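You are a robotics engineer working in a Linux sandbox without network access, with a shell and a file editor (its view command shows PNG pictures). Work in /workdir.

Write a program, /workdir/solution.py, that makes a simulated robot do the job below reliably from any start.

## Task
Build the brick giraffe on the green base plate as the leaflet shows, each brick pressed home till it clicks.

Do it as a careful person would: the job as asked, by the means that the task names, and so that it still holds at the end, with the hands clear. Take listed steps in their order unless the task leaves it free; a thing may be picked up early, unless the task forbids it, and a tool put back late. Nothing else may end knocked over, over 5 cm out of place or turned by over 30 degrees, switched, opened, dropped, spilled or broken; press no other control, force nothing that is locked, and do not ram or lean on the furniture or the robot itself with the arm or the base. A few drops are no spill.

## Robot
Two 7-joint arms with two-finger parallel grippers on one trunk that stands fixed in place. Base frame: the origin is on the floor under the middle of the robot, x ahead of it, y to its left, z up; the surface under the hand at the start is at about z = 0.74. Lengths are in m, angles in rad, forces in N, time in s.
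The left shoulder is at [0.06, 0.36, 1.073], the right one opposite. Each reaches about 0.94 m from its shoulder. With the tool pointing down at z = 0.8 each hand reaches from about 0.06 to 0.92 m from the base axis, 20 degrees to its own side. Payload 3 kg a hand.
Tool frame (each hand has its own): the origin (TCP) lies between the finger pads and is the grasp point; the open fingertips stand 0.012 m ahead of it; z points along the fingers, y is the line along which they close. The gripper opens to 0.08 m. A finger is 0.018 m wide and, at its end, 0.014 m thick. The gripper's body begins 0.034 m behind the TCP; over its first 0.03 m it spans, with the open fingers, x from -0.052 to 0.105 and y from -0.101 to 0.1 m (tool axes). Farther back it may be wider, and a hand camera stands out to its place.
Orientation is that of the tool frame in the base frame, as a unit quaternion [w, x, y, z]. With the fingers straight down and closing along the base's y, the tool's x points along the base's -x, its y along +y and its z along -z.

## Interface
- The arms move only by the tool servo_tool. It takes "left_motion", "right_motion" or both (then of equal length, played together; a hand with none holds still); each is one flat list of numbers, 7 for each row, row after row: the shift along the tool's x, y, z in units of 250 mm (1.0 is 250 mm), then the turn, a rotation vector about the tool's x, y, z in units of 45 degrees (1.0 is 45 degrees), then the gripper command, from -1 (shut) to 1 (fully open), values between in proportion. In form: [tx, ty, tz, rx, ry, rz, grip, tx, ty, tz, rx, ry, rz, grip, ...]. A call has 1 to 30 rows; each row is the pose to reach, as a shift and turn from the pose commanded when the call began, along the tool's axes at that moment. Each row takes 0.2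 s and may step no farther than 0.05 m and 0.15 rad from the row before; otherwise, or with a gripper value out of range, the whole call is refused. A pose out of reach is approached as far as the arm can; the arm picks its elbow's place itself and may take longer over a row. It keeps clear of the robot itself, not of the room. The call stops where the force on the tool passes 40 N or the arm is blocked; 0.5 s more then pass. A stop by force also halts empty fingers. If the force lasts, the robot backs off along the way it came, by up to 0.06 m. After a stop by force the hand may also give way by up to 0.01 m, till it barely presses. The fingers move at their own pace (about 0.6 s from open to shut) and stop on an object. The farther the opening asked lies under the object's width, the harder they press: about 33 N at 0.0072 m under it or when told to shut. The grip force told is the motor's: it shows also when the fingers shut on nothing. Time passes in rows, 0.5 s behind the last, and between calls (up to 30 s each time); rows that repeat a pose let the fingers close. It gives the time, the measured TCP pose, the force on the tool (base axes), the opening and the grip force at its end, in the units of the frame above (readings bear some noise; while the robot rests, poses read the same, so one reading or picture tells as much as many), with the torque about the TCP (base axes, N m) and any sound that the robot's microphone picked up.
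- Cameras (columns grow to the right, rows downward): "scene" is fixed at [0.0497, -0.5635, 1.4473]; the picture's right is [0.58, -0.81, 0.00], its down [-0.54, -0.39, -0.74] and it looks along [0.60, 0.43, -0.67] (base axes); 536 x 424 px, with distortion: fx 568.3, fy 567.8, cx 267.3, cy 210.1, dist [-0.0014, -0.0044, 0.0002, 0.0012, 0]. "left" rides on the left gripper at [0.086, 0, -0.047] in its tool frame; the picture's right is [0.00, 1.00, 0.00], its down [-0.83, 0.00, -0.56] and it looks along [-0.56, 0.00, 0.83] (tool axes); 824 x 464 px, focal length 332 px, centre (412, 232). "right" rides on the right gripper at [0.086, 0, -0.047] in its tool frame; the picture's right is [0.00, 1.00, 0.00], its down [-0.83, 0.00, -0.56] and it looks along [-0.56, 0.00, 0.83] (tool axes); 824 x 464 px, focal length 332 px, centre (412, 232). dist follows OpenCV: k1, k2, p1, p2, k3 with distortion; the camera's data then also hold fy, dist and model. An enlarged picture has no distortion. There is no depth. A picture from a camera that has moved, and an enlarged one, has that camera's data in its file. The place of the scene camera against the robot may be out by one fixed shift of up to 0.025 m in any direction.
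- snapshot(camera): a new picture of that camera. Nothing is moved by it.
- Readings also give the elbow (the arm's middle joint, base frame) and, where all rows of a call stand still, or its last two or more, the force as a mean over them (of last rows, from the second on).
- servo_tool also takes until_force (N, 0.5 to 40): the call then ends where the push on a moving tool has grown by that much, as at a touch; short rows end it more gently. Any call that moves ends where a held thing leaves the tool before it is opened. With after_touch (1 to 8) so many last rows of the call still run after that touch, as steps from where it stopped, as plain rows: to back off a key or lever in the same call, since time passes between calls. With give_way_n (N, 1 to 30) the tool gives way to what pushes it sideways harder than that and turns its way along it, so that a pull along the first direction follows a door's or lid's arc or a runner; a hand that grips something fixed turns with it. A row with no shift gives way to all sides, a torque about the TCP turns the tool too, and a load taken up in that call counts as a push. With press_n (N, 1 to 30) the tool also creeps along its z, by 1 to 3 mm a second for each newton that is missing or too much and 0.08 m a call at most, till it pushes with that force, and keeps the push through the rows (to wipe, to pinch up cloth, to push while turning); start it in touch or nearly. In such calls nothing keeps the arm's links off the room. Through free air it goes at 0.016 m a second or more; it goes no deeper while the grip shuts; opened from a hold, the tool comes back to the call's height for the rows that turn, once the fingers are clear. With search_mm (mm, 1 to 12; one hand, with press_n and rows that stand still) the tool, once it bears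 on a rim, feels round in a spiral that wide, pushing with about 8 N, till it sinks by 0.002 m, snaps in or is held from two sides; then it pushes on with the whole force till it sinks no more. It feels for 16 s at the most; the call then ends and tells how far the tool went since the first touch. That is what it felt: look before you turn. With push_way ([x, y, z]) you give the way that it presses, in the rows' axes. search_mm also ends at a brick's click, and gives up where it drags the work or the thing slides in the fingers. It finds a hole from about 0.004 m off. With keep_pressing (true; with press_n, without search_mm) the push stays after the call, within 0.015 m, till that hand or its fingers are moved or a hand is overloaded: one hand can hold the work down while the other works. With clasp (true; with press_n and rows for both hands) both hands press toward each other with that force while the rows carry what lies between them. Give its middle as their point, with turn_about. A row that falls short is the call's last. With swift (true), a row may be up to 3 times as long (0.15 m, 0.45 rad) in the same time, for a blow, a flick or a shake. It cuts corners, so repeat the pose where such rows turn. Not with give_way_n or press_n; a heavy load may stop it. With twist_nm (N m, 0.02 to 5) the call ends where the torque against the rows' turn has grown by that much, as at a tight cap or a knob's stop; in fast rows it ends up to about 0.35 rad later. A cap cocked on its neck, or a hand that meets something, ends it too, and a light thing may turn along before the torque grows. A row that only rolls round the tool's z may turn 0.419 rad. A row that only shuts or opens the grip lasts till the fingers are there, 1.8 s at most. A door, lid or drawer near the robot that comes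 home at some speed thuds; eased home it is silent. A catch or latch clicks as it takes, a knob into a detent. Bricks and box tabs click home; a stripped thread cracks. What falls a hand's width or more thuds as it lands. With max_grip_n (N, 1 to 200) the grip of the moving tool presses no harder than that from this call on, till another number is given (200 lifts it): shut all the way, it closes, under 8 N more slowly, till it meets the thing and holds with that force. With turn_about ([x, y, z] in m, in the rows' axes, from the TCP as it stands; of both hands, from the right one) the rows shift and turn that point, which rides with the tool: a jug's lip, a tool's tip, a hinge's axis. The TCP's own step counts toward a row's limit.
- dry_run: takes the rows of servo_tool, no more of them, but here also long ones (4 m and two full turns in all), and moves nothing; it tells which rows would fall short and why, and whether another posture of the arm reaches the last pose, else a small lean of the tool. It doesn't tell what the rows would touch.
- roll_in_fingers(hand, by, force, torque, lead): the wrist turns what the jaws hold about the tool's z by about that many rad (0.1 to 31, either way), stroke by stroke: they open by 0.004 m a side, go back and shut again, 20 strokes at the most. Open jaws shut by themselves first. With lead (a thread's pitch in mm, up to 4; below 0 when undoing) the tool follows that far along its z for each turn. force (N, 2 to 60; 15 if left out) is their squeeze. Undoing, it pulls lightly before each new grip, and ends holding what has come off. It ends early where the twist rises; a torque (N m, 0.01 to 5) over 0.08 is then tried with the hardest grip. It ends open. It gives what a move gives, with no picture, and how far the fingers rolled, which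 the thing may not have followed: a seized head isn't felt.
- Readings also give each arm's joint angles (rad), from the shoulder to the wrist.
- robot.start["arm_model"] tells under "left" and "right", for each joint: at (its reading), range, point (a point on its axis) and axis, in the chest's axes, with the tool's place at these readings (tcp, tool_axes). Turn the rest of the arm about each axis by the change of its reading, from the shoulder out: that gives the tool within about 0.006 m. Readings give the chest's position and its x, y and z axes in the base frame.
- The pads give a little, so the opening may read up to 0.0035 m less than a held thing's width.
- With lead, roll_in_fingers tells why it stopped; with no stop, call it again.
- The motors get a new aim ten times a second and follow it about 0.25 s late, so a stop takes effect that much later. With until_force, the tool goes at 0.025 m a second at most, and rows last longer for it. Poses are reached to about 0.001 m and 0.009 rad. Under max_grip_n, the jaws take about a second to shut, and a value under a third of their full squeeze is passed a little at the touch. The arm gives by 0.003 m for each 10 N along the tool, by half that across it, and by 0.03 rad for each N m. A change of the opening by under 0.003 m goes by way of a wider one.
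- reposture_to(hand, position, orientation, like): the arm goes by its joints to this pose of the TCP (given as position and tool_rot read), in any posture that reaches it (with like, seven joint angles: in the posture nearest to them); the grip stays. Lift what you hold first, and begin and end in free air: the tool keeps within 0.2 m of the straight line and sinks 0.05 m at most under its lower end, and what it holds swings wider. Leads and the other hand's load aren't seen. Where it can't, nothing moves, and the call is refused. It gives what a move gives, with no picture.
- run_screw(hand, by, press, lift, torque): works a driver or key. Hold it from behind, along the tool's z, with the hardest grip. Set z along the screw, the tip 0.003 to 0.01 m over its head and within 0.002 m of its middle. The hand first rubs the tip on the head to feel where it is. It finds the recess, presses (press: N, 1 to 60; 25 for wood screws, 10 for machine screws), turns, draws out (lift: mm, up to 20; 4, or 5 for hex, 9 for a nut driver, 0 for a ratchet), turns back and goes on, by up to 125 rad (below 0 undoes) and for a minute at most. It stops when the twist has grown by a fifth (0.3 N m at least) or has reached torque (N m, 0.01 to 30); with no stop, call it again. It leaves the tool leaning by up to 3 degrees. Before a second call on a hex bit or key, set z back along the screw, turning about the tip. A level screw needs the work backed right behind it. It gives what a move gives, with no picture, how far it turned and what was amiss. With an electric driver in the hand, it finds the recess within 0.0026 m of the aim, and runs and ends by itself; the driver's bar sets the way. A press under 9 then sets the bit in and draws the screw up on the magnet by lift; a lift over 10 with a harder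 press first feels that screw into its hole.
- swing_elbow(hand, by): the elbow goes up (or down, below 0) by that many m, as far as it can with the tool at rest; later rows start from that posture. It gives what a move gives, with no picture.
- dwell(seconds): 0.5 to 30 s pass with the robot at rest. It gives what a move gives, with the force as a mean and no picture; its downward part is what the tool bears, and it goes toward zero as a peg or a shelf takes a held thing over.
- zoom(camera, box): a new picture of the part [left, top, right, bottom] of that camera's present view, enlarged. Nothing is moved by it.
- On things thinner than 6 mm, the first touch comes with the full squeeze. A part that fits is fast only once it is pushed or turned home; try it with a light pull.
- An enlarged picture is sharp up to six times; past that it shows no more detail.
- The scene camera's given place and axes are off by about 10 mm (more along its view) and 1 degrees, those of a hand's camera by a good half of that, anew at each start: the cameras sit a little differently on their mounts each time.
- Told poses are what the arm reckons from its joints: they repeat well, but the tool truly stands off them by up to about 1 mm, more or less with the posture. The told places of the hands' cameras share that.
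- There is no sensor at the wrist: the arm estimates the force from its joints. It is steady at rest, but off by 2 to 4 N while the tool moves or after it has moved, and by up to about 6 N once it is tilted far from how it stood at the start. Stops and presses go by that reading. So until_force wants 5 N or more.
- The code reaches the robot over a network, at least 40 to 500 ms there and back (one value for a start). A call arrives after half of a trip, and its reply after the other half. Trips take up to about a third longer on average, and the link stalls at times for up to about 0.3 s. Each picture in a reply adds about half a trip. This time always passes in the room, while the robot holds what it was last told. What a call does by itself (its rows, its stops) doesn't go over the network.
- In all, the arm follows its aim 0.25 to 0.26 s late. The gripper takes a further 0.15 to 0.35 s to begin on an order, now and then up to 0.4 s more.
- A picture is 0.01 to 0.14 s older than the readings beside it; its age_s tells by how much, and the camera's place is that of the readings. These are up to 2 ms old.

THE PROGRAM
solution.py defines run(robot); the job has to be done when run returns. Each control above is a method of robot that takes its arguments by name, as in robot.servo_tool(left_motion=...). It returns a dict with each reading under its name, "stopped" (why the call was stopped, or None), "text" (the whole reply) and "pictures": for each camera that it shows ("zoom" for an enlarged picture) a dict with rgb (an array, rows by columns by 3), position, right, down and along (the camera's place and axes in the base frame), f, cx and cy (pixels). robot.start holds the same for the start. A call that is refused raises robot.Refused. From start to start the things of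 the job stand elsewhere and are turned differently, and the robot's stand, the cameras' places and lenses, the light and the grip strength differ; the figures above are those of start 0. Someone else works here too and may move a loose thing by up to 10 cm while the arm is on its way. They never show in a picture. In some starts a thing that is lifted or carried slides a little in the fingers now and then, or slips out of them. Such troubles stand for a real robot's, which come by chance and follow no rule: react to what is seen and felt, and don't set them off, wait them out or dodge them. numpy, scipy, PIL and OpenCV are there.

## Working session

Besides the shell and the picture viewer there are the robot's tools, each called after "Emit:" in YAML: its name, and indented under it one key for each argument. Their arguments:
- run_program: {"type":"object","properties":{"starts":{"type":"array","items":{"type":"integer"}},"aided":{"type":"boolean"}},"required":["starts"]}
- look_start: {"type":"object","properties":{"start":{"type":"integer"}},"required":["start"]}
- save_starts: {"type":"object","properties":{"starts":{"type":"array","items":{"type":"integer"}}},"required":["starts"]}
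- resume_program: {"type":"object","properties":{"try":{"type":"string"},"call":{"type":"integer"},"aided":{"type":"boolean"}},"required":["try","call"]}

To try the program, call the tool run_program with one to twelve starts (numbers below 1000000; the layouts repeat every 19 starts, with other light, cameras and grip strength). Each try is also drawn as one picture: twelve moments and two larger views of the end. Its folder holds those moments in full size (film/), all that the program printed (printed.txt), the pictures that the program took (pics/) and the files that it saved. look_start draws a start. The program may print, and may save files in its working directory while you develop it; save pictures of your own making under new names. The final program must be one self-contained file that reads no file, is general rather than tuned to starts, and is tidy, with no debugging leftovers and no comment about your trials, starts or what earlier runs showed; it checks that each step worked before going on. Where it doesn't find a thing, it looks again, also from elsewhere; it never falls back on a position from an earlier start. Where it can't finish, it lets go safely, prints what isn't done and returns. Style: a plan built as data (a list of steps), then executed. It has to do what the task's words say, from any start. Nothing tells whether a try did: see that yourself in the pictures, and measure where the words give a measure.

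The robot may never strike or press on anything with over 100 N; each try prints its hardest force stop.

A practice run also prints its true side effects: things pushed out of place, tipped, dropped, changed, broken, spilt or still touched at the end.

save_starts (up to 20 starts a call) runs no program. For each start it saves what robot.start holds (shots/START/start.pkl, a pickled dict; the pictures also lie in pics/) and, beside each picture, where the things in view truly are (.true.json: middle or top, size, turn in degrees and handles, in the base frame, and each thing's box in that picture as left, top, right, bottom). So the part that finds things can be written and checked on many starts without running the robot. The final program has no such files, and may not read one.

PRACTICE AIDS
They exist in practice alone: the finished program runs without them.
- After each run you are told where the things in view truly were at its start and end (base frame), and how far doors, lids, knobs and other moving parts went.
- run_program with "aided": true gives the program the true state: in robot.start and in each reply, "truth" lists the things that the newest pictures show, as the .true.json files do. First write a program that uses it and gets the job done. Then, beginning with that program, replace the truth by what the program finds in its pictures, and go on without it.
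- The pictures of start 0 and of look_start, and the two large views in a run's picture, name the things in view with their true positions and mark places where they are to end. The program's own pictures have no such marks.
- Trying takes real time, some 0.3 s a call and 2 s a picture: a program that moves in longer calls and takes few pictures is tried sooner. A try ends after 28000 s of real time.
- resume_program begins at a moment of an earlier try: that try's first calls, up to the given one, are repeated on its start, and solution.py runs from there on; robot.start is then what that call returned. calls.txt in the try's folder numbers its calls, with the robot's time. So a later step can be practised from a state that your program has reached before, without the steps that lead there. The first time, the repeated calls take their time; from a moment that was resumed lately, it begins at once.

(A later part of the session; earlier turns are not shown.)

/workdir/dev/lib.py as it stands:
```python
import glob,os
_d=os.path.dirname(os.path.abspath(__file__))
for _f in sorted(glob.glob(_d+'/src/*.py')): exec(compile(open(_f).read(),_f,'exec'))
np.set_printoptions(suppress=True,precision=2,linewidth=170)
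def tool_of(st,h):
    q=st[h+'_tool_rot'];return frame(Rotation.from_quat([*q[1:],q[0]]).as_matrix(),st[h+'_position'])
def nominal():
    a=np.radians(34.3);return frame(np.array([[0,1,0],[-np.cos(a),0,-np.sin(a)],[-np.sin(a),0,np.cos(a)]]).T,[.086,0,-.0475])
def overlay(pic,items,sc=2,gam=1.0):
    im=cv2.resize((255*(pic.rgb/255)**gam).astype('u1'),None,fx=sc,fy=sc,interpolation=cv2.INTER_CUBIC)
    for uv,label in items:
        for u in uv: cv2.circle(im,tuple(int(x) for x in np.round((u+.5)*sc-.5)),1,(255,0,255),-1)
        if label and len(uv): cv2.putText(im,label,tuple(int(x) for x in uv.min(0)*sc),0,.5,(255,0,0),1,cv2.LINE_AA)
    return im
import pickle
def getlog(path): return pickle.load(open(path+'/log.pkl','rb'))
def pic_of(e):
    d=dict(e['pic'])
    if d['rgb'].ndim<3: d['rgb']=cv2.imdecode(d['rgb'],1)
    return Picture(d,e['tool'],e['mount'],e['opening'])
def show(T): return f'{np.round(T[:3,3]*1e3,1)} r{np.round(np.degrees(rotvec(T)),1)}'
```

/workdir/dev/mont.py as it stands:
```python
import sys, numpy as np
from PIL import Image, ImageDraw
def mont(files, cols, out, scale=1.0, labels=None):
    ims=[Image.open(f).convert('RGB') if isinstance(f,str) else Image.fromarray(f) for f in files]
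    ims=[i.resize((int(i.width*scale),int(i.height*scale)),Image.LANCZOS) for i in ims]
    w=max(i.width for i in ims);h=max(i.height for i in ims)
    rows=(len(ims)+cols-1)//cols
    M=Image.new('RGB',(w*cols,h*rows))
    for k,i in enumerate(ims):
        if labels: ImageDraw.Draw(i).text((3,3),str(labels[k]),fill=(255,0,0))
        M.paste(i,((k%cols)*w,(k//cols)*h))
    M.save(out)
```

Emit:
run_program:
  starts: [40,54,56,25,29,32,19,20,22,23]

```text
start 40: the program ran to its end; ended at 612 s after 280 calls; force stops 0; side effects: none; picture: runs/014_start40/film.png
truly, at the start (base frame, m): green base plate middle [0.607, -0.148, 0.754], turned 91.0 degrees; black two-by-two brick middle [0.557, -0.271, 0.761], turned 128.0 degrees; black two-by-two brick middle [0.729, -0.476, 0.761], turned 48.0 degrees; light green two-by-two brick middle [0.572, -0.338, 0.761], turned -163.0 degrees; yellow two-by-two brick middle [0.495, -0.44, 0.761], turned -33.0 degrees; yellow two-by-two brick middle [0.593, -0.487, 0.761], turned -175.0 degrees; yellow two-by-two brick middle [0.553, 0.155, 0.761], turned -155.0 degrees; yellow two-by-two brick middle [0.72, -0.258, 0.761], turned -70.0 degrees; yellow two-by-six brick middle [0.505, 0.308, 0.752], turned 52.0 degrees; yellow two-by-two sloped brick middle [0.648, 0.159, 0.761], turned -13.0 degrees; brown two-by-two brick middle [0.493, -0.244, 0.761], turned -56.0 degrees; yellow two-by-two brick middle [0.493, -0.075, 0.761], turned -40.0 degrees; yellow two-by-two sloped brick middle [0.722, -0.032, 0.761], turned -42.0 degrees; brown two-by-two brick middle [0.722, -0.331, 0.761], turned 133.0 degrees; yellow two-by-two brick middle [0.723, 0.226, 0.761], turned -77.0 degrees; brown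 two-by-two brick middle [0.643, 0.013, 0.761], turned -61.0 degrees
truly, at the end (base frame, m): green base plate middle [0.605, -0.148, 0.754], turned 92.0 degrees; black two-by-two brick middle [0.604, -0.1, 0.767], turned 92.0 degrees; black two-by-two brick middle [0.606, -0.164, 0.767], turned 92.0 degrees; light green two-by-two brick middle [0.575, -0.213, 0.767], turned -179.0 degrees; yellow two-by-two brick middle [0.605, -0.164, 0.806], turned 1.0 degrees; yellow two-by-two brick middle [0.606, -0.164, 0.786], turned -178.0 degrees; yellow two-by-two brick middle [0.605, -0.164, 0.844], turned -178.0 degrees; yellow two-by-two brick middle [0.604, -0.1, 0.786], turned -89.0 degrees; yellow two-by-six brick middle [0.605, -0.132, 0.825], turned 92.0 degrees; yellow two-by-two sloped brick middle [0.604, -0.1, 0.844], turned 92.0 degrees; brown two-by-two brick middle [0.605, -0.164, 0.902], turned -88.0 degrees; yellow two-by-two brick middle [0.604, -0.1, 0.806], turned 1.0 degrees; yellow two-by-two sloped brick middle [0.604, -0.132, 0.863], turned 91.0 degrees; brown two-by-two brick middle [0.605, -0.164, 0.863], turned 91.0 degrees; yellow two-by-two brick middle [0.605, -0.164, 0.921], turned -88.0 degrees; brown two-by-two brick middle [0.604, -0.132, 0.844], turned -89.0 degrees
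20 of 20 bricks are built in
real 1042 sim 611.6

start 54: the program ran to its end; ended at 983 s after 387 calls; force stops 3, the hardest at 47 N; side effects: none; picture: runs/014_start54/film.png
truly, at the start (base frame, m): green base plate middle [0.569, 0.134, 0.754], turned 4.0 degrees; black two-by-two brick middle [0.483, 0.024, 0.761], turned 176.0 degrees; black two-by-two brick middle [0.715, -0.238, 0.761], turned 62.0 degrees; light green two-by-two brick middle [0.485, -0.155, 0.761], turned 31.0 degrees; yellow two-by-two brick middle [0.669, -0.037, 0.761], turned 60.0 degrees; yellow two-by-two brick middle [0.564, -0.039, 0.761], turned 141.0 degrees; yellow two-by-two brick middle [0.623, 0.51, 0.752], turned -175.0 degrees; yellow two-by-two brick middle [0.452, -0.036, 0.761], turned -1.0 degrees; yellow two-by-six brick middle [0.529, 0.369, 0.761], turned -89.0 degrees; yellow two-by-two sloped brick middle [0.717, 0.213, 0.761], turned 4.0 degrees; brown two-by-two brick middle [0.717, 0.495, 0.752], turned -116.0 degrees; yellow two-by-two brick middle [0.607, 0.35, 0.761], turned 97.0 degrees; yellow two-by-two sloped brick middle [0.633, 0.421, 0.761], turned 113.0 degrees; brown two-by-two brick middle [0.691, -0.154, 0.761], turned 88.0 degrees; yellow two-by-two brick middle [0.693, 0.049, 0.761], turned -168.0 degrees; brown two-by-two brick middle [0.471, 0.275, 0.761], turned 95.0 degrees
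truly, at the end (base frame, m): green base plate middle [0.571, 0.166, 0.754], turned 12.0 degrees; black two-by-two brick middle [0.524, 0.156, 0.767], turned -168.0 degrees; black two-by-two brick middle [0.587, 0.169, 0.767], turned 102.0 degrees; light green two-by-two brick middle [0.64, 0.148, 0.767], turned 12.0 degrees; yellow two-by-two brick middle [0.587, 0.169, 0.806], turned 102.0 degrees; yellow two-by-two brick middle [0.587, 0.169, 0.786], turned -168.0 degrees; yellow two-by-two brick middle [0.548, 0.302, 0.765], turned -163.0 degrees; yellow two-by-two brick middle [0.524, 0.156, 0.806], turned 12.0 degrees; yellow two-by-six brick middle [0.556, 0.163, 0.825], turned -168.0 degrees; yellow two-by-two sloped brick middle [0.556, 0.163, 0.864], turned -168.0 degrees; brown two-by-two brick middle [0.553, 0.284, 0.765], turned 78.0 degrees; yellow two-by-two brick middle [0.57, 0.229, 0.765], turned 107.0 degrees; yellow two-by-two sloped brick middle [0.525, 0.157, 0.844], turned -168.0 degrees; brown two-by-two brick middle [0.564, 0.247, 0.765], turned 70.0 degrees; yellow two-by-two brick middle [0.524, 0.156, 0.787], turned -168.0 degrees; brown two-by-two brick middle [0.556, 0.163, 0.844], turned 102.0 degrees
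  trouble: the brick slipped out of the fingers
  trouble: the brick slipped out of the fingers
  trouble: the model is not where it was
  trouble: the left hand did not get where it was sent
  trouble: the left hand did not get where it was sent
  trouble: the left hand did not get where it was sent
  trouble: the model is not where it was
  trouble: the model is not where it was
  trouble: the model is not where it was
  trouble: the model is not where it was
not done: 3 of the joints did not click home
not done: leaflet step 11, black horn
19 of 20 bricks are built in
real 1690 sim 983.4

start 56: the program ran to its end; ended at 766 s after 333 calls; force stops 0; side effects: none; picture: runs/014_start56/film.png
truly, at the start (base frame, m): green base plate middle [0.691, -0.144, 0.754], turned -177.0 degrees; black two-by-two brick middle [0.531, 0.022, 0.761], turned -147.0 degrees; black two-by-two brick middle [0.489, -0.199, 0.761], turned -170.0 degrees; light green two-by-two brick middle [0.729, -0.443, 0.761], turned 154.0 degrees; yellow two-by-two brick middle [0.559, -0.461, 0.761], turned 3.0 degrees; yellow two-by-two brick middle [0.609, -0.313, 0.761], turned -15.0 degrees; yellow two-by-two brick middle [0.671, 0.048, 0.761], turned 59.0 degrees; yellow two-by-two brick middle [0.617, -0.053, 0.761], turned -164.0 degrees; yellow two-by-six brick middle [0.561, 0.392, 0.752], turned -169.0 degrees; yellow two-by-two sloped brick middle [0.576, 0.261, 0.761], turned 100.0 degrees; brown two-by-two brick middle [0.693, 0.205, 0.761], turned 76.0 degrees; yellow two-by-two brick middle [0.66, 0.27, 0.761], turned 81.0 degrees; yellow two-by-two sloped brick middle [0.591, 0.141, 0.761], turned 28.0 degrees; brown two-by-two brick middle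 [0.519, -0.14, 0.761], turned 83.0 degrees; yellow two-by-two brick middle [0.58, 0.333, 0.752], turned 145.0 degrees; brown two-by-two brick middle [0.714, 0.12, 0.761], turned 55.0 degrees
truly, at the end (base frame, m): green base plate middle [0.686, -0.142, 0.754], turned -176.0 degrees; black two-by-two brick middle [0.638, -0.145, 0.767], turned -176.0 degrees; black two-by-two brick middle [0.702, -0.14, 0.767], turned -176.0 degrees; light green two-by-two brick middle [0.752, -0.169, 0.767], turned -176.0 degrees; yellow two-by-two brick middle [0.702, -0.14, 0.805], turned 4.0 degrees; yellow two-by-two brick middle [0.702, -0.14, 0.786], turned 4.0 degrees; yellow two-by-two brick middle [0.638, -0.145, 0.806], turned 94.0 degrees; yellow two-by-two brick middle [0.638, -0.145, 0.786], turned -176.0 degrees; yellow two-by-six brick middle [0.67, -0.143, 0.825], turned -176.0 degrees; yellow two-by-two sloped brick middle [0.67, -0.142, 0.863], turned -176.0 degrees; brown two-by-two brick middle [0.702, -0.14, 0.901], turned 4.0 degrees; yellow two-by-two brick middle [0.702, -0.14, 0.882], turned 4.0 degrees; yellow two-by-two sloped brick middle [0.638, -0.145, 0.844], turned -176.0 degrees; brown two-by-two brick middle [0.67, -0.142, 0.844], turned 94.0 degrees; yellow two-by-two brick middle [0.701, -0.14, 0.921], turned -176.0 degrees; brown two-by-two brick middle [0.702, -0.14, 0.863], turned -176.0 degrees
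20 of 20 bricks are built in
real 1226 sim 765.9

start 25: the program ran to its end; ended at 620 s after 302 calls; force stops 0; side effects: none; picture: runs/014_start25/film.png
truly, at the start (base frame, m): green base plate middle [0.485, -0.111, 0.754], turned 5.0 degrees; black two-by-two brick middle [0.638, -0.201, 0.761], turned 149.0 degrees; black two-by-two brick middle [0.406, -0.395, 0.761], turned -46.0 degrees; light green two-by-two brick middle [0.627, -0.143, 0.761], turned 168.0 degrees; yellow two-by-two brick middle [0.555, -0.399, 0.761], turned -50.0 degrees; yellow two-by-two brick middle [0.615, -0.064, 0.761], turned 131.0 degrees; yellow two-by-two brick middle [0.429, 0.308, 0.761], turned 98.0 degrees; yellow two-by-two brick middle [0.52, -0.335, 0.761], turned -84.0 degrees; yellow two-by-six brick middle [0.641, 0.049, 0.761], turned -72.0 degrees; yellow two-by-two sloped brick middle [0.458, 0.423, 0.752], turned 10.0 degrees; brown two-by-two brick middle [0.467, 0.107, 0.761], turned 3.0 degrees; yellow two-by-two brick middle [0.476, 0.203, 0.761], turned -47.0 degrees; yellow two-by-two sloped brick middle [0.643, 0.312, 0.761], turned 31.0 degrees; brown two-by-two brick middle [0.456, -0.347, 0.761], turned 63.0 degrees; yellow two-by-two brick middle [0.627, 0.251, 0.761], turned 160.0 degrees; brown two-by-two brick middle [0.653, 0.184, 0.761], turned 4.0 degrees
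truly, at the end (base frame, m): green base plate middle [0.487, -0.101, 0.754], turned 5.0 degrees; black two-by-two brick middle [0.503, -0.1, 0.767], turned -175.0 degrees; black two-by-two brick middle [0.44, -0.106, 0.767], turned -85.0 degrees; light green two-by-two brick middle [0.554, -0.127, 0.767], turned -175.0 degrees; yellow two-by-two brick middle [0.44, -0.106, 0.806], turned -85.0 degrees; yellow two-by-two brick middle [0.44, -0.106, 0.786], turned 95.0 degrees; yellow two-by-two brick middle [0.502, -0.103, 0.921], turned 96.0 degrees; yellow two-by-two brick middle [0.503, -0.1, 0.786], turned -85.0 degrees; yellow two-by-six brick middle [0.472, -0.104, 0.825], turned -175.0 degrees; yellow two-by-two sloped brick middle [0.472, -0.105, 0.863], turned -174.0 degrees; brown two-by-two brick middle [0.472, -0.104, 0.844], turned 95.0 degrees; yellow two-by-two brick middle [0.503, -0.1, 0.806], turned -85.0 degrees; yellow two-by-two sloped brick middle [0.44, -0.107, 0.844], turned -175.0 degrees; brown two-by-two brick middle [0.502, -0.102, 0.902], turned 96.0 degrees; yellow two-by-two brick middle [0.503, -0.102, 0.883], turned 95.0 degrees; brown two-by-two brick middle [0.503, -0.102, 0.863], turned -85.0 degrees
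20 of 20 bricks are built in
real 1101 sim 620.4

start 29: the program ran to its end; ended at 676 s after 329 calls; force stops 1, the hardest at 40 N; side effects: none; picture: runs/014_start29/film.png
truly, at the start (base frame, m): green base plate middle [0.417, -0.102, 0.754], turned 68.0 degrees; black two-by-two brick middle [0.528, -0.071, 0.761], turned -27.0 degrees; black two-by-two brick middle [0.578, -0.302, 0.761], turned 31.0 degrees; light green two-by-two brick middle [0.349, -0.407, 0.761], turned 96.0 degrees; yellow two-by-two brick middle [0.556, -0.459, 0.761], turned 179.0 degrees; yellow two-by-two brick middle [0.49, -0.305, 0.761], turned 6.0 degrees; yellow two-by-two brick middle [0.357, 0.03, 0.761], turned 120.0 degrees; yellow two-by-two brick middle [0.542, -0.229, 0.761], turned -93.0 degrees; yellow two-by-six brick middle [0.352, 0.244, 0.761], turned -69.0 degrees; yellow two-by-two sloped brick middle [0.446, 0.079, 0.761], turned 170.0 degrees; brown two-by-two brick middle [0.653, 0.277, 0.752], turned 84.0 degrees; yellow two-by-two brick middle [0.522, 0.246, 0.761], turned 50.0 degrees; yellow two-by-two sloped brick middle [0.367, 0.095, 0.761], turned 51.0 degrees; brown two-by-two brick middle [0.41, -0.418, 0.761], turned -69.0 degrees; yellow two-by-two brick middle [0.581, 0.093, 0.761], turned 164.0 degrees; brown two-by-two brick middle [0.478, 0.025, 0.761], turned -71.0 degrees
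truly, at the end (base frame, m): green base plate middle [0.42, -0.099, 0.754], turned 69.0 degrees; black two-by-two brick middle [0.437, -0.054, 0.767], turned -21.0 degrees; black two-by-two brick middle [0.414, -0.114, 0.767], turned 69.0 degrees; light green two-by-two brick middle [0.367, -0.147, 0.767], turned 159.0 degrees; yellow two-by-two brick middle [0.414, -0.114, 0.921], turned 159.0 degrees; yellow two-by-two brick middle [0.414, -0.114, 0.844], turned 69.0 degrees; yellow two-by-two brick middle [0.437, -0.054, 0.786], turned 159.0 degrees; yellow two-by-two brick middle [0.414, -0.114, 0.805], turned -21.0 degrees; yellow two-by-six brick middle [0.426, -0.084, 0.825], turned -111.0 degrees; yellow two-by-two sloped brick middle [0.425, -0.084, 0.863], turned 69.0 degrees; brown two-by-two brick middle [0.414, -0.114, 0.902], turned 69.0 degrees; yellow two-by-two brick middle [0.437, -0.054, 0.806], turned 69.0 degrees; yellow two-by-two sloped brick middle [0.437, -0.054, 0.844], turned 69.0 degrees; brown two-by-two brick middle [0.414, -0.114, 0.863], turned -21.0 degrees; yellow two-by-two brick middle [0.414, -0.114, 0.786], turned 159.0 degrees; brown two-by-two brick middle [0.426, -0.084, 0.844], turned -111.0 degrees
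20 of 20 bricks are built in
real 1087 sim 675.9

start 32: the program ran to its end; ended at 707 s after 314 calls; force stops 0; side effects: none; picture: runs/014_start32/film.png
truly, at the start (base frame, m): green base plate middle [0.575, -0.077, 0.754], turned -162.0 degrees; black two-by-two brick middle [0.522, -0.359, 0.761], turned 2.0 degrees; black two-by-two brick middle [0.616, -0.208, 0.761], turned -121.0 degrees; light green two-by-two brick middle [0.458, -0.272, 0.761], turned 162.0 degrees; yellow two-by-two brick middle [0.56, -0.246, 0.761], turned -23.0 degrees; yellow two-by-two brick middle [0.447, -0.028, 0.761], turned -176.0 degrees; yellow two-by-two brick middle [0.392, 0.192, 0.761], turned 156.0 degrees; yellow two-by-two brick middle [0.389, -0.089, 0.761], turned 168.0 degrees; yellow two-by-six brick middle [0.594, 0.296, 0.761], turned -86.0 degrees; yellow two-by-two sloped brick middle [0.354, 0.375, 0.752], turned 47.0 degrees; brown two-by-two brick middle [0.449, 0.267, 0.761], turned -23.0 degrees; yellow two-by-two brick middle [0.494, 0.1, 0.761], turned -6.0 degrees; yellow two-by-two sloped brick middle [0.77, 0.246, 0.752], turned 60.0 degrees; brown two-by-two brick middle [0.341, -0.384, 0.752], turned 48.0 degrees; yellow two-by-two brick middle [0.549, 0.15, 0.761], turned -164.0 degrees; brown two-by-two brick middle [0.612, 0.146, 0.761], turned -20.0 degrees
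truly, at the end (base frame, m): green base plate middle [0.575, -0.077, 0.754], turned -162.0 degrees; black two-by-two brick middle [0.59, -0.072, 0.767], turned 18.0 degrees; black two-by-two brick middle [0.529, -0.092, 0.767], turned -162.0 degrees; light green two-by-two brick middle [0.645, -0.088, 0.767], turned -162.0 degrees; yellow two-by-two brick middle [0.59, -0.073, 0.786], turned 18.0 degrees; yellow two-by-two brick middle [0.529, -0.092, 0.786], turned -162.0 degrees; yellow two-by-two brick middle [0.59, -0.073, 0.882], turned 108.0 degrees; yellow two-by-two brick middle [0.59, -0.073, 0.805], turned -162.0 degrees; yellow two-by-six brick middle [0.559, -0.082, 0.825], turned -162.0 degrees; yellow two-by-two sloped brick middle [0.56, -0.083, 0.863], turned -163.0 degrees; brown two-by-two brick middle [0.59, -0.073, 0.863], turned 18.0 degrees; yellow two-by-two brick middle [0.529, -0.092, 0.806], turned 18.0 degrees; yellow two-by-two sloped brick middle [0.529, -0.092, 0.844], turned -163.0 degrees; brown two-by-two brick middle [0.59, -0.073, 0.901], turned 18.0 degrees; yellow two-by-two brick middle [0.59, -0.073, 0.844], turned -162.0 degrees; brown two-by-two brick middle [0.56, -0.083, 0.844], turned 108.0 degrees
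20 of 20 bricks are built in
real 1189 sim 707.4

start 19: the program ran to its end; ended at 690 s after 297 calls; force stops 0; side effects: none; picture: runs/014_start19/film.png
truly, at the start (base frame, m): green base plate middle [0.619, -0.155, 0.754], turned -80.0 degrees; black two-by-two brick middle [0.748, -0.082, 0.761], turned 17.0 degrees; black two-by-two brick middle [0.702, -0.46, 0.761], turned -33.0 degrees; light green two-by-two brick middle [0.728, -0.321, 0.761], turned -17.0 degrees; yellow two-by-two brick middle [0.519, -0.151, 0.761], turned 43.0 degrees; yellow two-by-two brick middle [0.601, -0.416, 0.761], turned 135.0 degrees; yellow two-by-two brick middle [0.55, 0.368, 0.752], turned -97.0 degrees; yellow two-by-two brick middle [0.719, -0.003, 0.761], turned 69.0 degrees; yellow two-by-six brick middle [0.551, 0.235, 0.761], turned 148.0 degrees; yellow two-by-two sloped brick middle [0.439, 0.099, 0.752], turned -14.0 degrees; brown two-by-two brick middle [0.658, 0.226, 0.761], turned 74.0 degrees; yellow two-by-two brick middle [0.76, -0.194, 0.761], turned 172.0 degrees; yellow two-by-two sloped brick middle [0.584, 0.005, 0.761], turned 84.0 degrees; brown two-by-two brick middle [0.712, -0.172, 0.761], turned -9.0 degrees; yellow two-by-two brick middle [0.73, 0.139, 0.761], turned 169.0 degrees; brown two-by-two brick middle [0.638, 0.173, 0.761], turned -68.0 degrees
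truly, at the end (base frame, m): green base plate middle [0.616, -0.15, 0.754], turned -81.0 degrees; black two-by-two brick middle [0.624, -0.198, 0.767], turned 9.0 degrees; black two-by-two brick middle [0.614, -0.135, 0.767], turned 9.0 degrees; light green two-by-two brick middle [0.638, -0.082, 0.767], turned 9.0 degrees; yellow two-by-two brick middle [0.614, -0.135, 0.786], turned 9.0 degrees; yellow two-by-two brick middle [0.624, -0.198, 0.806], turned 99.0 degrees; yellow two-by-two brick middle [0.613, -0.134, 0.921], turned -81.0 degrees; yellow two-by-two brick middle [0.614, -0.135, 0.806], turned 99.0 degrees; yellow two-by-six brick middle [0.619, -0.166, 0.825], turned 99.0 degrees; yellow two-by-two sloped brick middle [0.618, -0.166, 0.863], turned -81.0 degrees; brown two-by-two brick middle [0.613, -0.134, 0.902], turned 99.0 degrees; yellow two-by-two brick middle [0.624, -0.198, 0.786], turned -171.0 degrees; yellow two-by-two sloped brick middle [0.624, -0.198, 0.844], turned -81.0 degrees; brown two-by-two brick middle [0.619, -0.166, 0.844], turned -81.0 degrees; yellow two-by-two brick middle [0.614, -0.135, 0.844], turned -171.0 degrees; brown two-by-two brick middle [0.613, -0.135, 0.863], turned -81.0 degrees
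20 of 20 bricks are built in
real 1090 sim 689.8

start 20: the program ran to its end; ended at 665 s after 277 calls; force stops 1, the hardest at 40 N; side effects: none; picture: runs/014_start20/film.png
truly, at the start (base frame, m): green base plate middle [0.504, -0.147, 0.754], turned 176.0 degrees; black two-by-two brick middle [0.706, -0.339, 0.761], turned 84.0 degrees; black two-by-two brick middle [0.5, -0.459, 0.761], turned -165.0 degrees; light green two-by-two brick middle [0.642, -0.102, 0.761], turned -139.0 degrees; yellow two-by-two brick middle [0.69, -0.174, 0.761], turned 87.0 degrees; yellow two-by-two brick middle [0.576, -0.425, 0.761], turned 155.0 degrees; yellow two-by-two brick middle [0.766, 0.153, 0.752], turned -44.0 degrees; yellow two-by-two brick middle [0.522, -0.301, 0.761], turned 82.0 degrees; yellow two-by-six brick middle [0.551, 0.065, 0.761], turned -120.0 degrees; yellow two-by-two sloped brick middle [0.541, 0.249, 0.761], turned -167.0 degrees; brown two-by-two brick middle [0.502, 0.378, 0.752], turned -95.0 degrees; yellow two-by-two brick middle [0.613, 0.175, 0.761], turned -16.0 degrees; yellow two-by-two sloped brick middle [0.471, 0.002, 0.761], turned 131.0 degrees; brown two-by-two brick middle [0.491, -0.41, 0.761], turned -91.0 degrees; yellow two-by-two brick middle [0.438, 0.368, 0.752], turned -120.0 degrees; brown two-by-two brick middle [0.7, 0.346, 0.752], turned -31.0 degrees
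truly, at the end (base frame, m): green base plate middle [0.504, -0.148, 0.754], turned 175.0 degrees; black two-by-two brick middle [0.551, -0.152, 0.767], turned 86.0 degrees; black two-by-two brick middle [0.488, -0.146, 0.767], turned 175.0 degrees; light green two-by-two brick middle [0.442, -0.111, 0.767], turned -95.0 degrees; yellow two-by-two brick middle [0.488, -0.147, 0.786], turned 85.0 degrees; yellow two-by-two brick middle [0.488, -0.147, 0.805], turned 175.0 degrees; yellow two-by-two brick middle [0.487, -0.147, 0.921], turned -95.0 degrees; yellow two-by-two brick middle [0.551, -0.152, 0.805], turned 85.0 degrees; yellow two-by-six brick middle [0.519, -0.149, 0.825], turned 175.0 degrees; yellow two-by-two sloped brick middle [0.519, -0.149, 0.863], turned -5.0 degrees; brown two-by-two brick middle [0.487, -0.147, 0.902], turned -95.0 degrees; yellow two-by-two brick middle [0.487, -0.147, 0.844], turned -5.0 degrees; yellow two-by-two sloped brick middle [0.551, -0.152, 0.844], turned -5.0 degrees; brown two-by-two brick middle [0.519, -0.149, 0.844], turned -5.0 degrees; yellow two-by-two brick middle [0.487, -0.147, 0.882], turned -95.0 degrees; brown two-by-two brick middle [0.487, -0.147, 0.863], turned -5.0 degrees
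20 of 20 bricks are built in
real 1053 sim 665.2

start 22: the program ran to its end; ended at 714 s after 311 calls; force stops 0; side effects: none; picture: runs/014_start22/film.png
truly, at the start (base frame, m): green base plate middle [0.611, -0.053, 0.754], turned -130.0 degrees; black two-by-two brick middle [0.646, -0.214, 0.761], turned 7.0 degrees; black two-by-two brick middle [0.642, -0.365, 0.761], turned -144.0 degrees; light green two-by-two brick middle [0.602, -0.265, 0.761], turned -114.0 degrees; yellow two-by-two brick middle [0.577, -0.339, 0.761], turned -117.0 degrees; yellow two-by-two brick middle [0.78, -0.417, 0.761], turned 170.0 degrees; yellow two-by-two brick middle [0.579, 0.099, 0.761], turned 167.0 degrees; yellow two-by-two brick middle [0.703, -0.324, 0.761], turned -109.0 degrees; yellow two-by-six brick middle [0.811, 0.362, 0.752], turned -132.0 degrees; yellow two-by-two sloped brick middle [0.589, 0.369, 0.752], turned -18.0 degrees; brown two-by-two brick middle [0.689, 0.183, 0.761], turned 93.0 degrees; yellow two-by-two brick middle [0.695, 0.359, 0.752], turned 58.0 degrees; yellow two-by-two sloped brick middle [0.604, 0.233, 0.761], turned -77.0 degrees; brown two-by-two brick middle [0.491, -0.206, 0.752], turned -150.0 degrees; yellow two-by-two brick middle [0.755, 0.095, 0.761], turned -178.0 degrees; brown two-by-two brick middle [0.757, 0.144, 0.761], turned 79.0 degrees
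truly, at the end (base frame, m): green base plate middle [0.61, -0.045, 0.754], turned -130.0 degrees; black two-by-two brick middle [0.579, -0.081, 0.767], turned 50.0 degrees; black two-by-two brick middle [0.62, -0.032, 0.767], turned -130.0 degrees; light green two-by-two brick middle [0.675, -0.016, 0.767], turned -130.0 degrees; yellow two-by-two brick middle [0.579, -0.081, 0.786], turned -130.0 degrees; yellow two-by-two brick middle [0.62, -0.032, 0.882], turned -130.0 degrees; yellow two-by-two brick middle [0.579, -0.081, 0.806], turned 140.0 degrees; yellow two-by-two brick middle [0.62, -0.032, 0.786], turned -130.0 degrees; yellow two-by-six brick middle [0.599, -0.057, 0.825], turned -130.0 degrees; yellow two-by-two sloped brick middle [0.599, -0.057, 0.863], turned -130.0 degrees; brown two-by-two brick middle [0.599, -0.057, 0.844], turned 50.0 degrees; yellow two-by-two brick middle [0.62, -0.032, 0.844], turned 50.0 degrees; yellow two-by-two sloped brick middle [0.579, -0.081, 0.844], turned -130.0 degrees; brown two-by-two brick middle [0.62, -0.032, 0.902], turned -40.0 degrees; yellow two-by-two brick middle [0.62, -0.032, 0.805], turned 140.0 degrees; brown two-by-two brick middle [0.62, -0.032, 0.863], turned 50.0 degrees
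20 of 20 bricks are built in
real 1134 sim 713.4

start 23: the program ran to its end; ended at 583 s after 272 calls; force stops 1, the hardest at 40 N; side effects: none; picture: runs/014_start23/film.png
truly, at the start (base frame, m): green base plate middle [0.482, 0.045, 0.754], turned -151.0 degrees; black two-by-two brick middle [0.632, 0.157, 0.761], turned -43.0 degrees; black two-by-two brick middle [0.423, -0.17, 0.761], turned -143.0 degrees; light green two-by-two brick middle [0.611, 0.02, 0.761], turned -75.0 degrees; yellow two-by-two brick middle [0.393, -0.294, 0.761], turned -135.0 degrees; yellow two-by-two brick middle [0.634, -0.17, 0.761], turned -77.0 degrees; yellow two-by-two brick middle [0.432, 0.182, 0.761], turned 7.0 degrees; yellow two-by-two brick middle [0.463, -0.294, 0.761], turned -171.0 degrees; yellow two-by-six brick middle [0.509, 0.411, 0.761], turned -170.0 degrees; yellow two-by-two sloped brick middle [0.471, 0.297, 0.761], turned -142.0 degrees; brown two-by-two brick middle [0.549, 0.169, 0.761], turned -36.0 degrees; yellow two-by-two brick middle [0.566, 0.308, 0.761], turned -82.0 degrees; yellow two-by-two sloped brick middle [0.61, 0.493, 0.752], turned 54.0 degrees; brown two-by-two brick middle [0.599, -0.28, 0.761], turned -34.0 degrees; yellow two-by-two brick middle [0.501, 0.518, 0.752], turned 122.0 degrees; brown two-by-two brick middle [0.658, 0.423, 0.761], turned -117.0 degrees
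truly, at the end (base frame, m): green base plate middle [0.48, 0.043, 0.754], turned -152.0 degrees; black two-by-two brick middle [0.494, 0.051, 0.767], turned -62.0 degrees; black two-by-two brick middle [0.437, 0.021, 0.767], turned -152.0 degrees; light green two-by-two brick middle [0.551, 0.045, 0.767], turned -62.0 degrees; yellow two-by-two brick middle [0.494, 0.05, 0.921], turned -152.0 degrees; yellow two-by-two brick middle [0.494, 0.05, 0.844], turned -62.0 degrees; yellow two-by-two brick middle [0.437, 0.021, 0.786], turned 28.0 degrees; yellow two-by-two brick middle [0.494, 0.05, 0.882], turned -152.0 degrees; yellow two-by-six brick middle [0.466, 0.036, 0.825], turned 28.0 degrees; yellow two-by-two sloped brick middle [0.438, 0.02, 0.844], turned -152.0 degrees; brown two-by-two brick middle [0.466, 0.035, 0.844], turned 118.0 degrees; yellow two-by-two brick middle [0.494, 0.051, 0.786], turned -62.0 degrees; yellow two-by-two sloped brick middle [0.466, 0.035, 0.863], turned -152.0 degrees; brown two-by-two brick middle [0.494, 0.05, 0.902], turned -62.0 degrees; yellow two-by-two brick middle [0.494, 0.051, 0.805], turned 118.0 degrees; brown two-by-two brick middle [0.494, 0.05, 0.863], turned -152.0 degrees
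20 of 20 bricks are built in
real 996 sim 583.1
```

```bash
cd /workdir && grep -n -e "=====" -e PRINT -e STOP -e pop runs/014_start54/trace.txt | grep -v "until_force.*STOP.*touch" | sed 's/  */ /g' | cut -c1-260 | tail -50
```

```text
287: 361.6 play l 7 {'until_force': 6} [556.1 134. 853.3] h2.7 tilt0.3 err [ 0.7 -0.2 4. ] F [-0.8 -2.4 1.5] op 0.0309 g 27.0 STOP stopped in row 7 (left hand): the force on the tool changed by as much 
294: 366.1 carry_out ======== 10 yellow 2x2 slope
310: 383.4 play l 7 {'until_force': 6} [523. 132.1 853.5] h3.8 tilt1.8 err [0.5 0.1 4.1] F [ 0.6 -0.1 2.1] op 0.0309 g 27.3 STOP stopped in row 6 (left hand): the force on the tool changed by as much 
318: 390.3 carry_out ======== 11 brown 2x2
326: 402.6 play l 11 [525.7 408.9 786.7] h-54.3 tilt0.3 err [ 0.5 0.8 -1.1] F [-0.3 -0.9 -0.2] op 0.0 g 20.8 STOP stopped in row 11 (left hand): the held thing left the tool; the comma 
327: 402.6 PRINT trouble: the brick slipped out of the fingers
341: 417.6 carry_out ======== 11 brown 2x2
357: 463.4 play r 7 {'until_force': 6} [587. 138.8 872.4] h2.9 tilt0.4 err [ 0.3 -0.4 4.3] F [ 0.7 -0.2 -0.4] op 0.0309 g 27.1 STOP stopped in row 7 (right hand): the force on the tool changed by as muc 
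364: 467.9 carry_out ======== 12 yellow 2x2 slope
381: 494.0 play l 7 {'until_force': 6} [554. 136.7 872.8] h3.0 tilt1.6 err [0.5 0. 4.1] F [ 0.8 -0.3 -0.6] op 0.0309 g 26.9 STOP stopped in row 7 (left hand): the force on the tool changed by as much 
388: 498.4 carry_out ======== 13 yellow 2x2
397: 515.9 play l 9 {'until_force': 6} [589.1 385.5 767. ] h-55.9 tilt21.4 err [-0.3 -0.3 2.5] F [ 1.5 -0.9 -0.9] op 0.0311 g 27.1 STOP stopped in row 9 (left hand): the force on the tool changed by as much 
414: 533.8 play l 7 {'until_force': 6} [585.9 137.9 891.8] h2.8 tilt0.3 err [0.5 0. 4. ] F [ 0.4 -1.2 0.3] op 0.0309 g 27.0 STOP stopped in row 7 (left hand): the force on the tool changed by as much 
421: 538.2 carry_out ======== 14 brown 2x2
437: 556.0 play l 7 {'until_force': 6} [585.9 136.5 910.9] h-87.4 tilt0.1 err [ 0.4 -0.3 4.9] F [ 0.1 -1.1 1.4] op 0.0309 g 27.1 STOP stopped in row 7 (left hand): the force on the tool changed by as much 
444: 560.5 carry_out ======== 15 yellow 2x2
460: 577.1 play l 7 {'until_force': 6} [586.2 136.5 930.1] h-87.7 tilt0.8 err [ 0.4 -0.3 4.3] F [ 0.7 -0.3 0.5] op 0.0309 g 27.1 STOP stopped in row 7 (left hand): the force on the tool changed by as much 
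467: 582.0 carry_out ======== 16 yellow 2x3
484: 601.5 play r 7 {'until_force': 6} [586.5 139. 951.1] h-177.3 tilt0.4 err [0.6 0.8 5.4] F [ 0.1 -0.2 -1.2] op 0.0309 g 27.0 STOP stopped in row 7 (right hand): the force on the tool changed by as muc 
500: 611.7 play r 7 {'until_force': 6} [586.7 136.7 950.9] h-177.4 tilt0.5 err [ 0.4 -0.3 5. ] F [ 0.3 -0.3 -0.2] op 0.0309 g 27.3 STOP stopped in row 7 (right hand): the force on the tool changed by as muc 
516: 621.5 play r 7 {'until_force': 6} [586.8 136. 950.8] h-176.8 tilt1.5 err [0.7 0.2 5.1] F [ 0.1 -1.2 0.4] op 0.0309 g 27.1 STOP stopped in row 7 (right hand): the force on the tool changed by as muc 
532: 631.7 play r 7 {'until_force': 6} [584.7 135.8 949.3] h-177.2 tilt2.3 err [0.5 0.3 4. ] F [ 0.4 -1.3 0. ] op 0.0309 g 26.7 STOP stopped in row 7 (right hand): the force on the tool changed by as muc 
539: 636.0 carry_out ======== 17 yellow 2x3 slope
556: 658.4 play l 7 {'until_force': 6} [594.6 136.1 971.9] h-177.2 tilt0.9 err [1. 0.2 4.3] F [-0.6 -0.5 0.1] op 0.0308 g 27.0 STOP stopped in row 7 (left hand): the force on the tool changed by as much 
563: 663.2 carry_out ======== 18 black horn
587: 684.0 carry_out ======== 19 black horn
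604: 701.1 play l 7 {'until_force': 6} [577.8 142.1 988.7] h-87.2 tilt0.3 err [ 0.2 -0.2 5.7] F [-0.1 0.4 0. ] op 0.015 g 27.1 STOP stopped in row 7 (left hand): the force on the tool changed by as much 
618: 706.0 PRINT trouble: the model is not where it was
621: 708.4 play l 14 [561.6 227.7 979.6] h-63.0 tilt0.9 err [ 37.9 -181. 192.6] F [-0.8 -1.1 4.7] op 0.0151 g 27.4 STOP stopped in row 5 (left hand): the force on the tool passed its limit a HEARD click, pop, pop, click
622: 708.4 PRINT trouble: the left hand did not get where it was sent
625: 709.4 play l 8 [562.2 242.9 978.4] h-65.5 tilt1.3 err [ 38.3 -165.9 191.4] F [-1.7 -1.8 5.6] op 0.0152 g 27.4 STOP stopped in row 2 (left hand): the force on the tool passed its limit a HEARD pop, pop, pop
626: 709.4 PRINT trouble: the left hand did not get where it was sent
629: 710.5 play l 13 [560.5 262. 974.9] h-56.1 tilt2.6 err [ 36.9 -146.6 187.9] F [0. 1.5 7.2] op 0.0152 g 26.8 STOP stopped in row 3 (left hand): the force on the tool passed its limit a 
630: 710.5 PRINT trouble: the left hand did not get where it was sent
634: 716.1 play l 9 {'until_force': 6} [523.6 408.7 765.7] h-134.6 tilt0.2 err [-0.4 -0. 1.7] F [ 1.8 -1.2 0.6] op 0.015 g 27.0 STOP stopped in row 9 (left hand): the force on the tool changed by as much 
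647: 732.5 carry_out ======== 19 black horn
660: 774.0 PRINT trouble: the model is not where it was
664: 780.2 play l 9 {'until_force': 6} [525.6 406.4 766.3] h-94.3 tilt0.6 err [ 0.3 -0.3 3.9] F [0.1 0.1 0.9] op 0.015 g 27.1 STOP stopped in row 9 (left hand): the force on the tool changed by as much 
677: 796.2 carry_out ======== 19 black horn
691: 839.5 PRINT trouble: the model is not where it was
695: 845.9 play l 9 {'until_force': 6} [526.7 406.1 766.6] h-54.2 tilt0.3 err [0.7 0.1 3.9] F [-1.3 -1.1 -0.1] op 0.015 g 27.0 STOP stopped in row 9 (left hand): the force on the tool changed by as much 
708: 861.1 carry_out ======== 19 black horn
721: 904.5 PRINT trouble: the model is not where it was
725: 911.0 play l 9 {'until_force': 6} [525. 405.5 766.5] h-134.9 tilt0.1 err [-0.1 -1.2 3.4] F [ 1.1 -0.3 2.9] op 0.0144 g 27.2 STOP stopped in row 9 (left hand): the force on the tool changed by as much 
738: 928.3 carry_out ======== 19 black horn
751: 972.3 PRINT trouble: the model is not where it was
754: 978.5 play l 9 {'until_force': 6} [524.2 405.4 767.1] h-94.3 tilt0.5 err [ 0. -0.6 3.7] F [ 1.5 -0.4 3.2] op 0.015 g 27.0 STOP stopped in row 9 (left hand): the force on the tool changed by as much 
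757: 983.4 PRINT not done: 3 of the joints did not click home
758: 983.4 PRINT not done: leaflet step 11, black horn
759: 983.4 PRINT 19 of 20 bricks are built in
```

View /workdir/runs/014_start54/film.png

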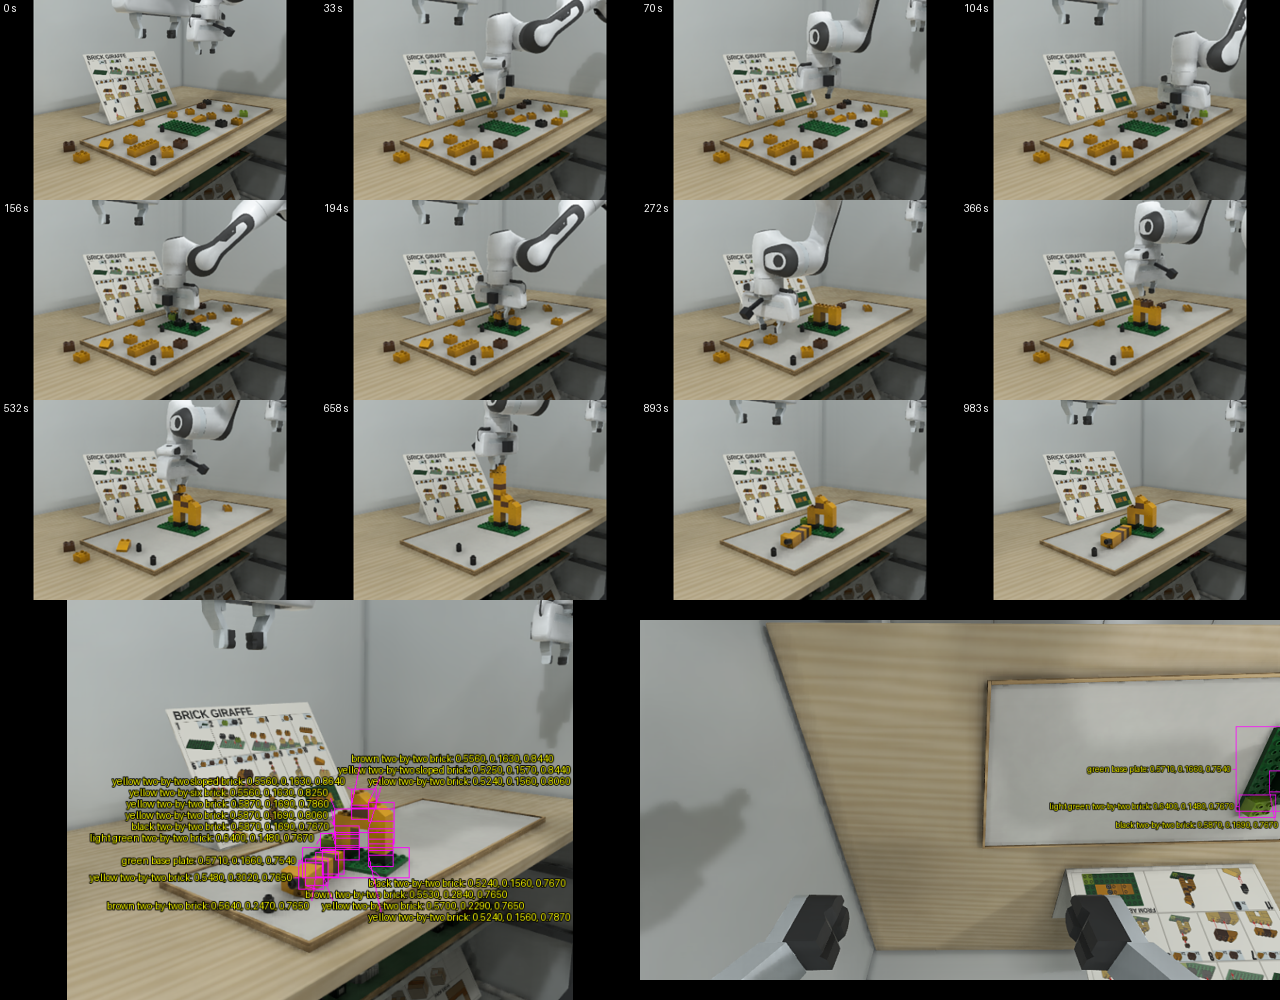

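```bash
cd /workdir && sed -n 556,636p runs/014_start54/trace.txt | sed 's/  */ /g' | cut -c1-200
```

```text
 658.4 play l 7 {'until_force': 6} [594.6 136.1 971.9] h-177.2 tilt0.9 err [1. 0.2 4.3] F [-0.6 -0.5 0.1] op 0.0308 g 27.0 STOP stopped in row 7 (left hand): the force on the tool changed by as much 
 658.4 -> lower rel [0.9 0.2 2.8] r[0.3 0.3 0. ]
 660.6 play l 8 {'press_n': 30} [594.1 135.9 968.1] h-177.1 tilt0.6 err [-0.5 -0.2 -3.8] F [ 2.1 -1.2 29.8] op 0.0308 g 26.7 HEARD click
 660.6 -> set_on True rel [ 0.7 -0. -1. ] r[ 0. -0.6 0.2]
 660.6 press_home 
 663.2 play l 4 [591.4 137. 996.8] h-177.2 tilt0.6 err [ -2.7 1.1 -16.3] F [-0.2 -0.4 -1.6] op 0.0438 g 0.2 
 663.2 -> press_home loose 0
 663.2 carry_out ======== 18 black horn
 663.2 pick left black horn [537.6 376.5 748.7] h-0.0 tilt0.0 up 1.00 grip [ 0. 0. 18.5] h180.0 tilt0.0 open 0.030 cost 0.30
 667.6 play l 17 [535.9 376.7 798. ] h-149.9 tilt0.3 err [-1.7 0.2 0.8] F [ 1.5 -1.7 -1.2] op 0.0298 g 0.2 
 667.6 look 67 left f=787
 667.6 locate pinpoint sup 0.81 seen 0.14 [0.3 0.1 0.2] r[ 0. -0. 0.]
 670.1 play l 5 {'until_force': 9} [537.7 376.8 767.2] h-149.9 tilt0.3 err [-0. 0.3 -0. ] F [ 0.1 -2. -0.8] op 0.0298 g 0.0 
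 671.5 play l 1 [537.7 376.8 767.2] h-149.9 tilt0.3 err [0. 0. 0.] F [ 0.2 -2.1 -0.8] op 0.015 g 26.8 
 674.8 play l 13 [ 575.4 126.9 1025.6] h-177.5 tilt0.2 err [-2. -0.5 -0. ] F [ 0.5 -2. -0.2] op 0.015 g 27.0 
 674.8 sight 
 674.8 look 68 left f=582
 674.8 locate measure sup 0.60 seen 0.09 [0.5 0.2 0.9] r[-0.1 0.1 -0. ]
 674.8 locate measure sup 0.60 seen 0.09 [ 8.4 0.2 -0.4] r[ -0. -22.9 -0.1]
 674.8 locate sight sup 0.76 seen 0.28 [ 1.1 -0.1 -0.5] r[ 0. -0. 0.3]
 674.8 -> sight plate [570. 134.7 748.9] h2.7 tilt0.0 grip [-0.3 0. 17.6] h-179.9 tilt0.3
 674.8 set_on 
 674.8 lower 
 677.5 play l 4 {'until_force': 9} [578.6 127.4 993.5] h-177.5 tilt0.2 err [0.5 0.3 0.2] F [ 1. -0.8 0. ] op 0.015 g 26.8 
 679.5 play l 7 {'until_force': 6} [578.2 126.9 984.5] h-177.0 tilt0.2 err [ 0.1 -0.2 1.7] F [-1.2 0.5 5.3] op 0.015 g 27.3 HEARD click
 679.5 -> lower rel [ 0.1 -0.2 0.2] r[-0. -0.2 0.1]
 681.8 play l 8 {'press_n': 10} [577.7 126.7 984.3] h-177.0 tilt0.4 err [-0.5 -0.2 -0.2] F [ 0.8 0.5 10.4] op 0.015 g 26.9 
 681.8 -> set_on True rel [-0.3 -0.4 0. ] r[-0. -0.5 0.1]
 681.8 press_home 
 684.0 play l 4 [ 578.3 127.5 1024.1] h-176.9 tilt0.3 err [ 0.6 0.8 -5.2] F [ 0.8 -0.7 1.4] op 0.0279 g 0.0 
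 684.0 -> press_home loose 0
 684.0 carry_out ======== 19 black horn
 684.0 pick left black horn [448.7 409.9 748.7] h0.0 tilt0.0 up 1.00 grip [ 0. 0. 18.5] h-90.0 tilt0.0 open 0.030 cost 0.44
 688.3 play l 18 [447.5 411. 798.6] h-90.2 tilt0.3 err [-1.2 1.1 1.4] F [ 0.8 -0.3 2.2] op 0.03 g 0.0 
 688.3 look 69 left f=1010
 688.3 locate pinpoint sup 0.77 seen 0.14 [ 0.5 -0.3 0.2] r[ 0. -0. -3.4]
 690.9 play l 5 {'until_force': 9} [450. 409.1 767.6] h-93.0 tilt0.2 err [ 0.8 -0.4 0.4] F [ 0.9 -1.2 0.2] op 0.03 g 0.0 
 692.1 play l 1 [450. 409.2 767.5] h-93.0 tilt0.2 err [ 0. 0.1 -0.1] F [ 1.2 -1.2 0.1] op 0.015 g 27.2 
 695.7 play l 14 [ 577. 142.9 1026.7] h-87.2 tilt0.3 err [-1.5 -0. 1.2] F [-0.2 -0.7 2.1] op 0.015 g 26.8 
 695.7 sight 
 695.7 look 70 left f=621
 695.7 locate measure sup 0.60 seen 0.09 [0.8 0.1 1. ] r[-0.2 0. 0. ]
 695.7 locate measure sup 0.60 seen 0.09 [ 0.7 8.2 -0.2] r[22.8 0.2 0. ]
 695.7 locate sight sup 0.71 seen 0.63 [-0.2 -0.4 0. ] r[ 0. 0. -0.2]
 695.7 -> sight plate [569.9 134.3 748.9] h2.5 tilt0.0 grip [ 0. -0.4 17.8] h-89.6 tilt0.3
 695.7 set_on 
 695.7 lower 
 699.1 play l 8 {'until_force': 9} [577.7 142.5 993.6] h-86.8 tilt0.4 err [0.1 0.2 0.1] F [ 0.1 -1.5 -0.6] op 0.015 g 27.3 
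 701.1 play l 7 {'until_force': 6} [577.8 142.1 988.7] h-87.2 tilt0.3 err [ 0.2 -0.2 5.7] F [-0.1 0.4 0. ] op 0.015 g 27.1 STOP stopped in row 7 (left hand): the force on the tool changed by as much 
 701.1 -> lower rel [ 0.2 -0.2 4.2] r[-0. 0. -0.2]
 703.3 play l 8 {'press_n': 10} [577.8 142.2 988.5] h-87.2 tilt0.5 err [ 0. 0.1 -0.2] F [-1.3 0.8 11.6] op 0.015 g 26.5 
 703.3 look 71 left f=748
 703.3 locate measure sup 0.66 seen 0.10 [-0. -0.3 -0.3] r[ 0.3 0.1 -0. ]
 703.3 locate measure sup 0.67 seen 0.10 [-0.1 7.9 -1.6] r[23.3 0.2 0. ]
 703.3 -> set_on False rel [ 0.3 -0.4 3.7] r[ 0.3 -0.3 -0.2]
 705.0 play l 4 [ 576.6 142.4 1012.9] h-87.2 tilt0.3 err [-1.2 0.2 -5.6] F [-1.2 -0.2 -3.7] op 0.015 g 27.4 
 706.0 play l 2 [ 578. 142.5 1024.5] h-87.2 tilt0.3 err [ 0.4 -0.2 -0.3] F [-0.7 -0.6 -2.8] op 0.015 g 27.1 
 706.0 sight 
 706.0 look 72 left f=621
 706.0 locate measure sup 0.62 seen 0.10 [-0. -0. -0.1] r[ 0.2 -0.1 -0. ]
 706.0 locate measure sup 0.62 seen 0.10 [-0.1 8.2 -1.5] r[23.2 0.1 0. ]
 706.0 locate sight sup 0.11 seen 0.65 [5.3 5.5 0.4] r[-0. -0. -1.5]
 706.0 PRINT trouble: the model is not where it was
 706.0 recover 
 706.0 lay_down [523.8 408.6 748.7] h75.5 tilt0.0
 708.4 play l 14 [561.6 227.7 979.6] h-63.0 tilt0.9 err [ 37.9 -181. 192.6] F [-0.8 -1.1 4.7] op 0.0151 g 27.4 STOP stopped in row 5 (left hand): the force on the tool passed its limit a HEARD click, 
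 708.4 PRINT trouble: the left hand did not get where it was sent
 708.4 recover 
 708.4 lay_down [523.8 408.6 748.7] h-4.7 tilt0.0
 709.4 play l 8 [562.2 242.9 978.4] h-65.5 tilt1.3 err [ 38.3 -165.9 191.4] F [-1.7 -1.8 5.6] op 0.0152 g 27.4 STOP stopped in row 2 (left hand): the force on the tool passed its limit a HEARD pop, po
 709.4 PRINT trouble: the left hand did not get where it was sent
 709.4 recover 
 709.4 lay_down [523.8 408.6 748.7] h115.6 tilt0.0
 710.5 play l 13 [560.5 262. 974.9] h-56.1 tilt2.6 err [ 36.9 -146.6 187.9] F [0. 1.5 7.2] op 0.0152 g 26.8 STOP stopped in row 3 (left hand): the force on the tool passed its limit a 
 710.5 PRINT trouble: the left hand did not get where it was sent
 710.5 recover 
 710.5 lay_down [523.8 408.6 748.7] h-44.8 tilt0.0
 713.6 play l 12 [523.3 408.6 786. ] h-134.1 tilt0.1 err [-0.7 -0.1 -1. ] F [ 1.5 -0.1 1.9] op 0.015 g 27.0 
 716.1 play l 9 {'until_force': 6} [523.6 408.7 765.7] h-134.6 tilt0.2 err [-0.4 -0. 1.7] F [ 1.8 -1.2 0.6] op 0.015 g 27.0 STOP stopped in row 9 (left hand): the force on the tool changed by as much 
 717.9 play l 4 [523.2 409.2 810.6] h-134.6 tilt0.2 err [-0.4 0.5 -0.1] F [ 0.8 -0.8 0.5] op 0.0279 g 0.0 
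 717.9 survey 
```

```bash
cd /workdir && cat dev/v.py && python3 dev/v.py 0.75 0.6 014_start54:70,71,72
```

```text
import sys;sys.path.insert(0,'dev')
from lib import *
from mont import mont
# usage: v.py scale gamma run:idx ...
sc=float(sys.argv[1]);gam=float(sys.argv[2]);ims=[];cache={}
for a in sys.argv[3:]:
    r,k=a.split(':');L=cache.setdefault(r,None) or getlog('runs/'+r);cache[r]=L
    for i in k.split(','):
        e=L['log'][int(i)];p=pic_of(e);im=(255*(p.rgb/255)**gam).astype('u1')
        im=cv2.resize(im,(824,464));cv2.putText(im,f'{r}:{i} {e["where"][-1]}',(5,20),0,.7,(255,0,0),2);ims.append(im)
mont(ims,2 if len(ims)<5 else 3,'dev/m1.png',sc)
```

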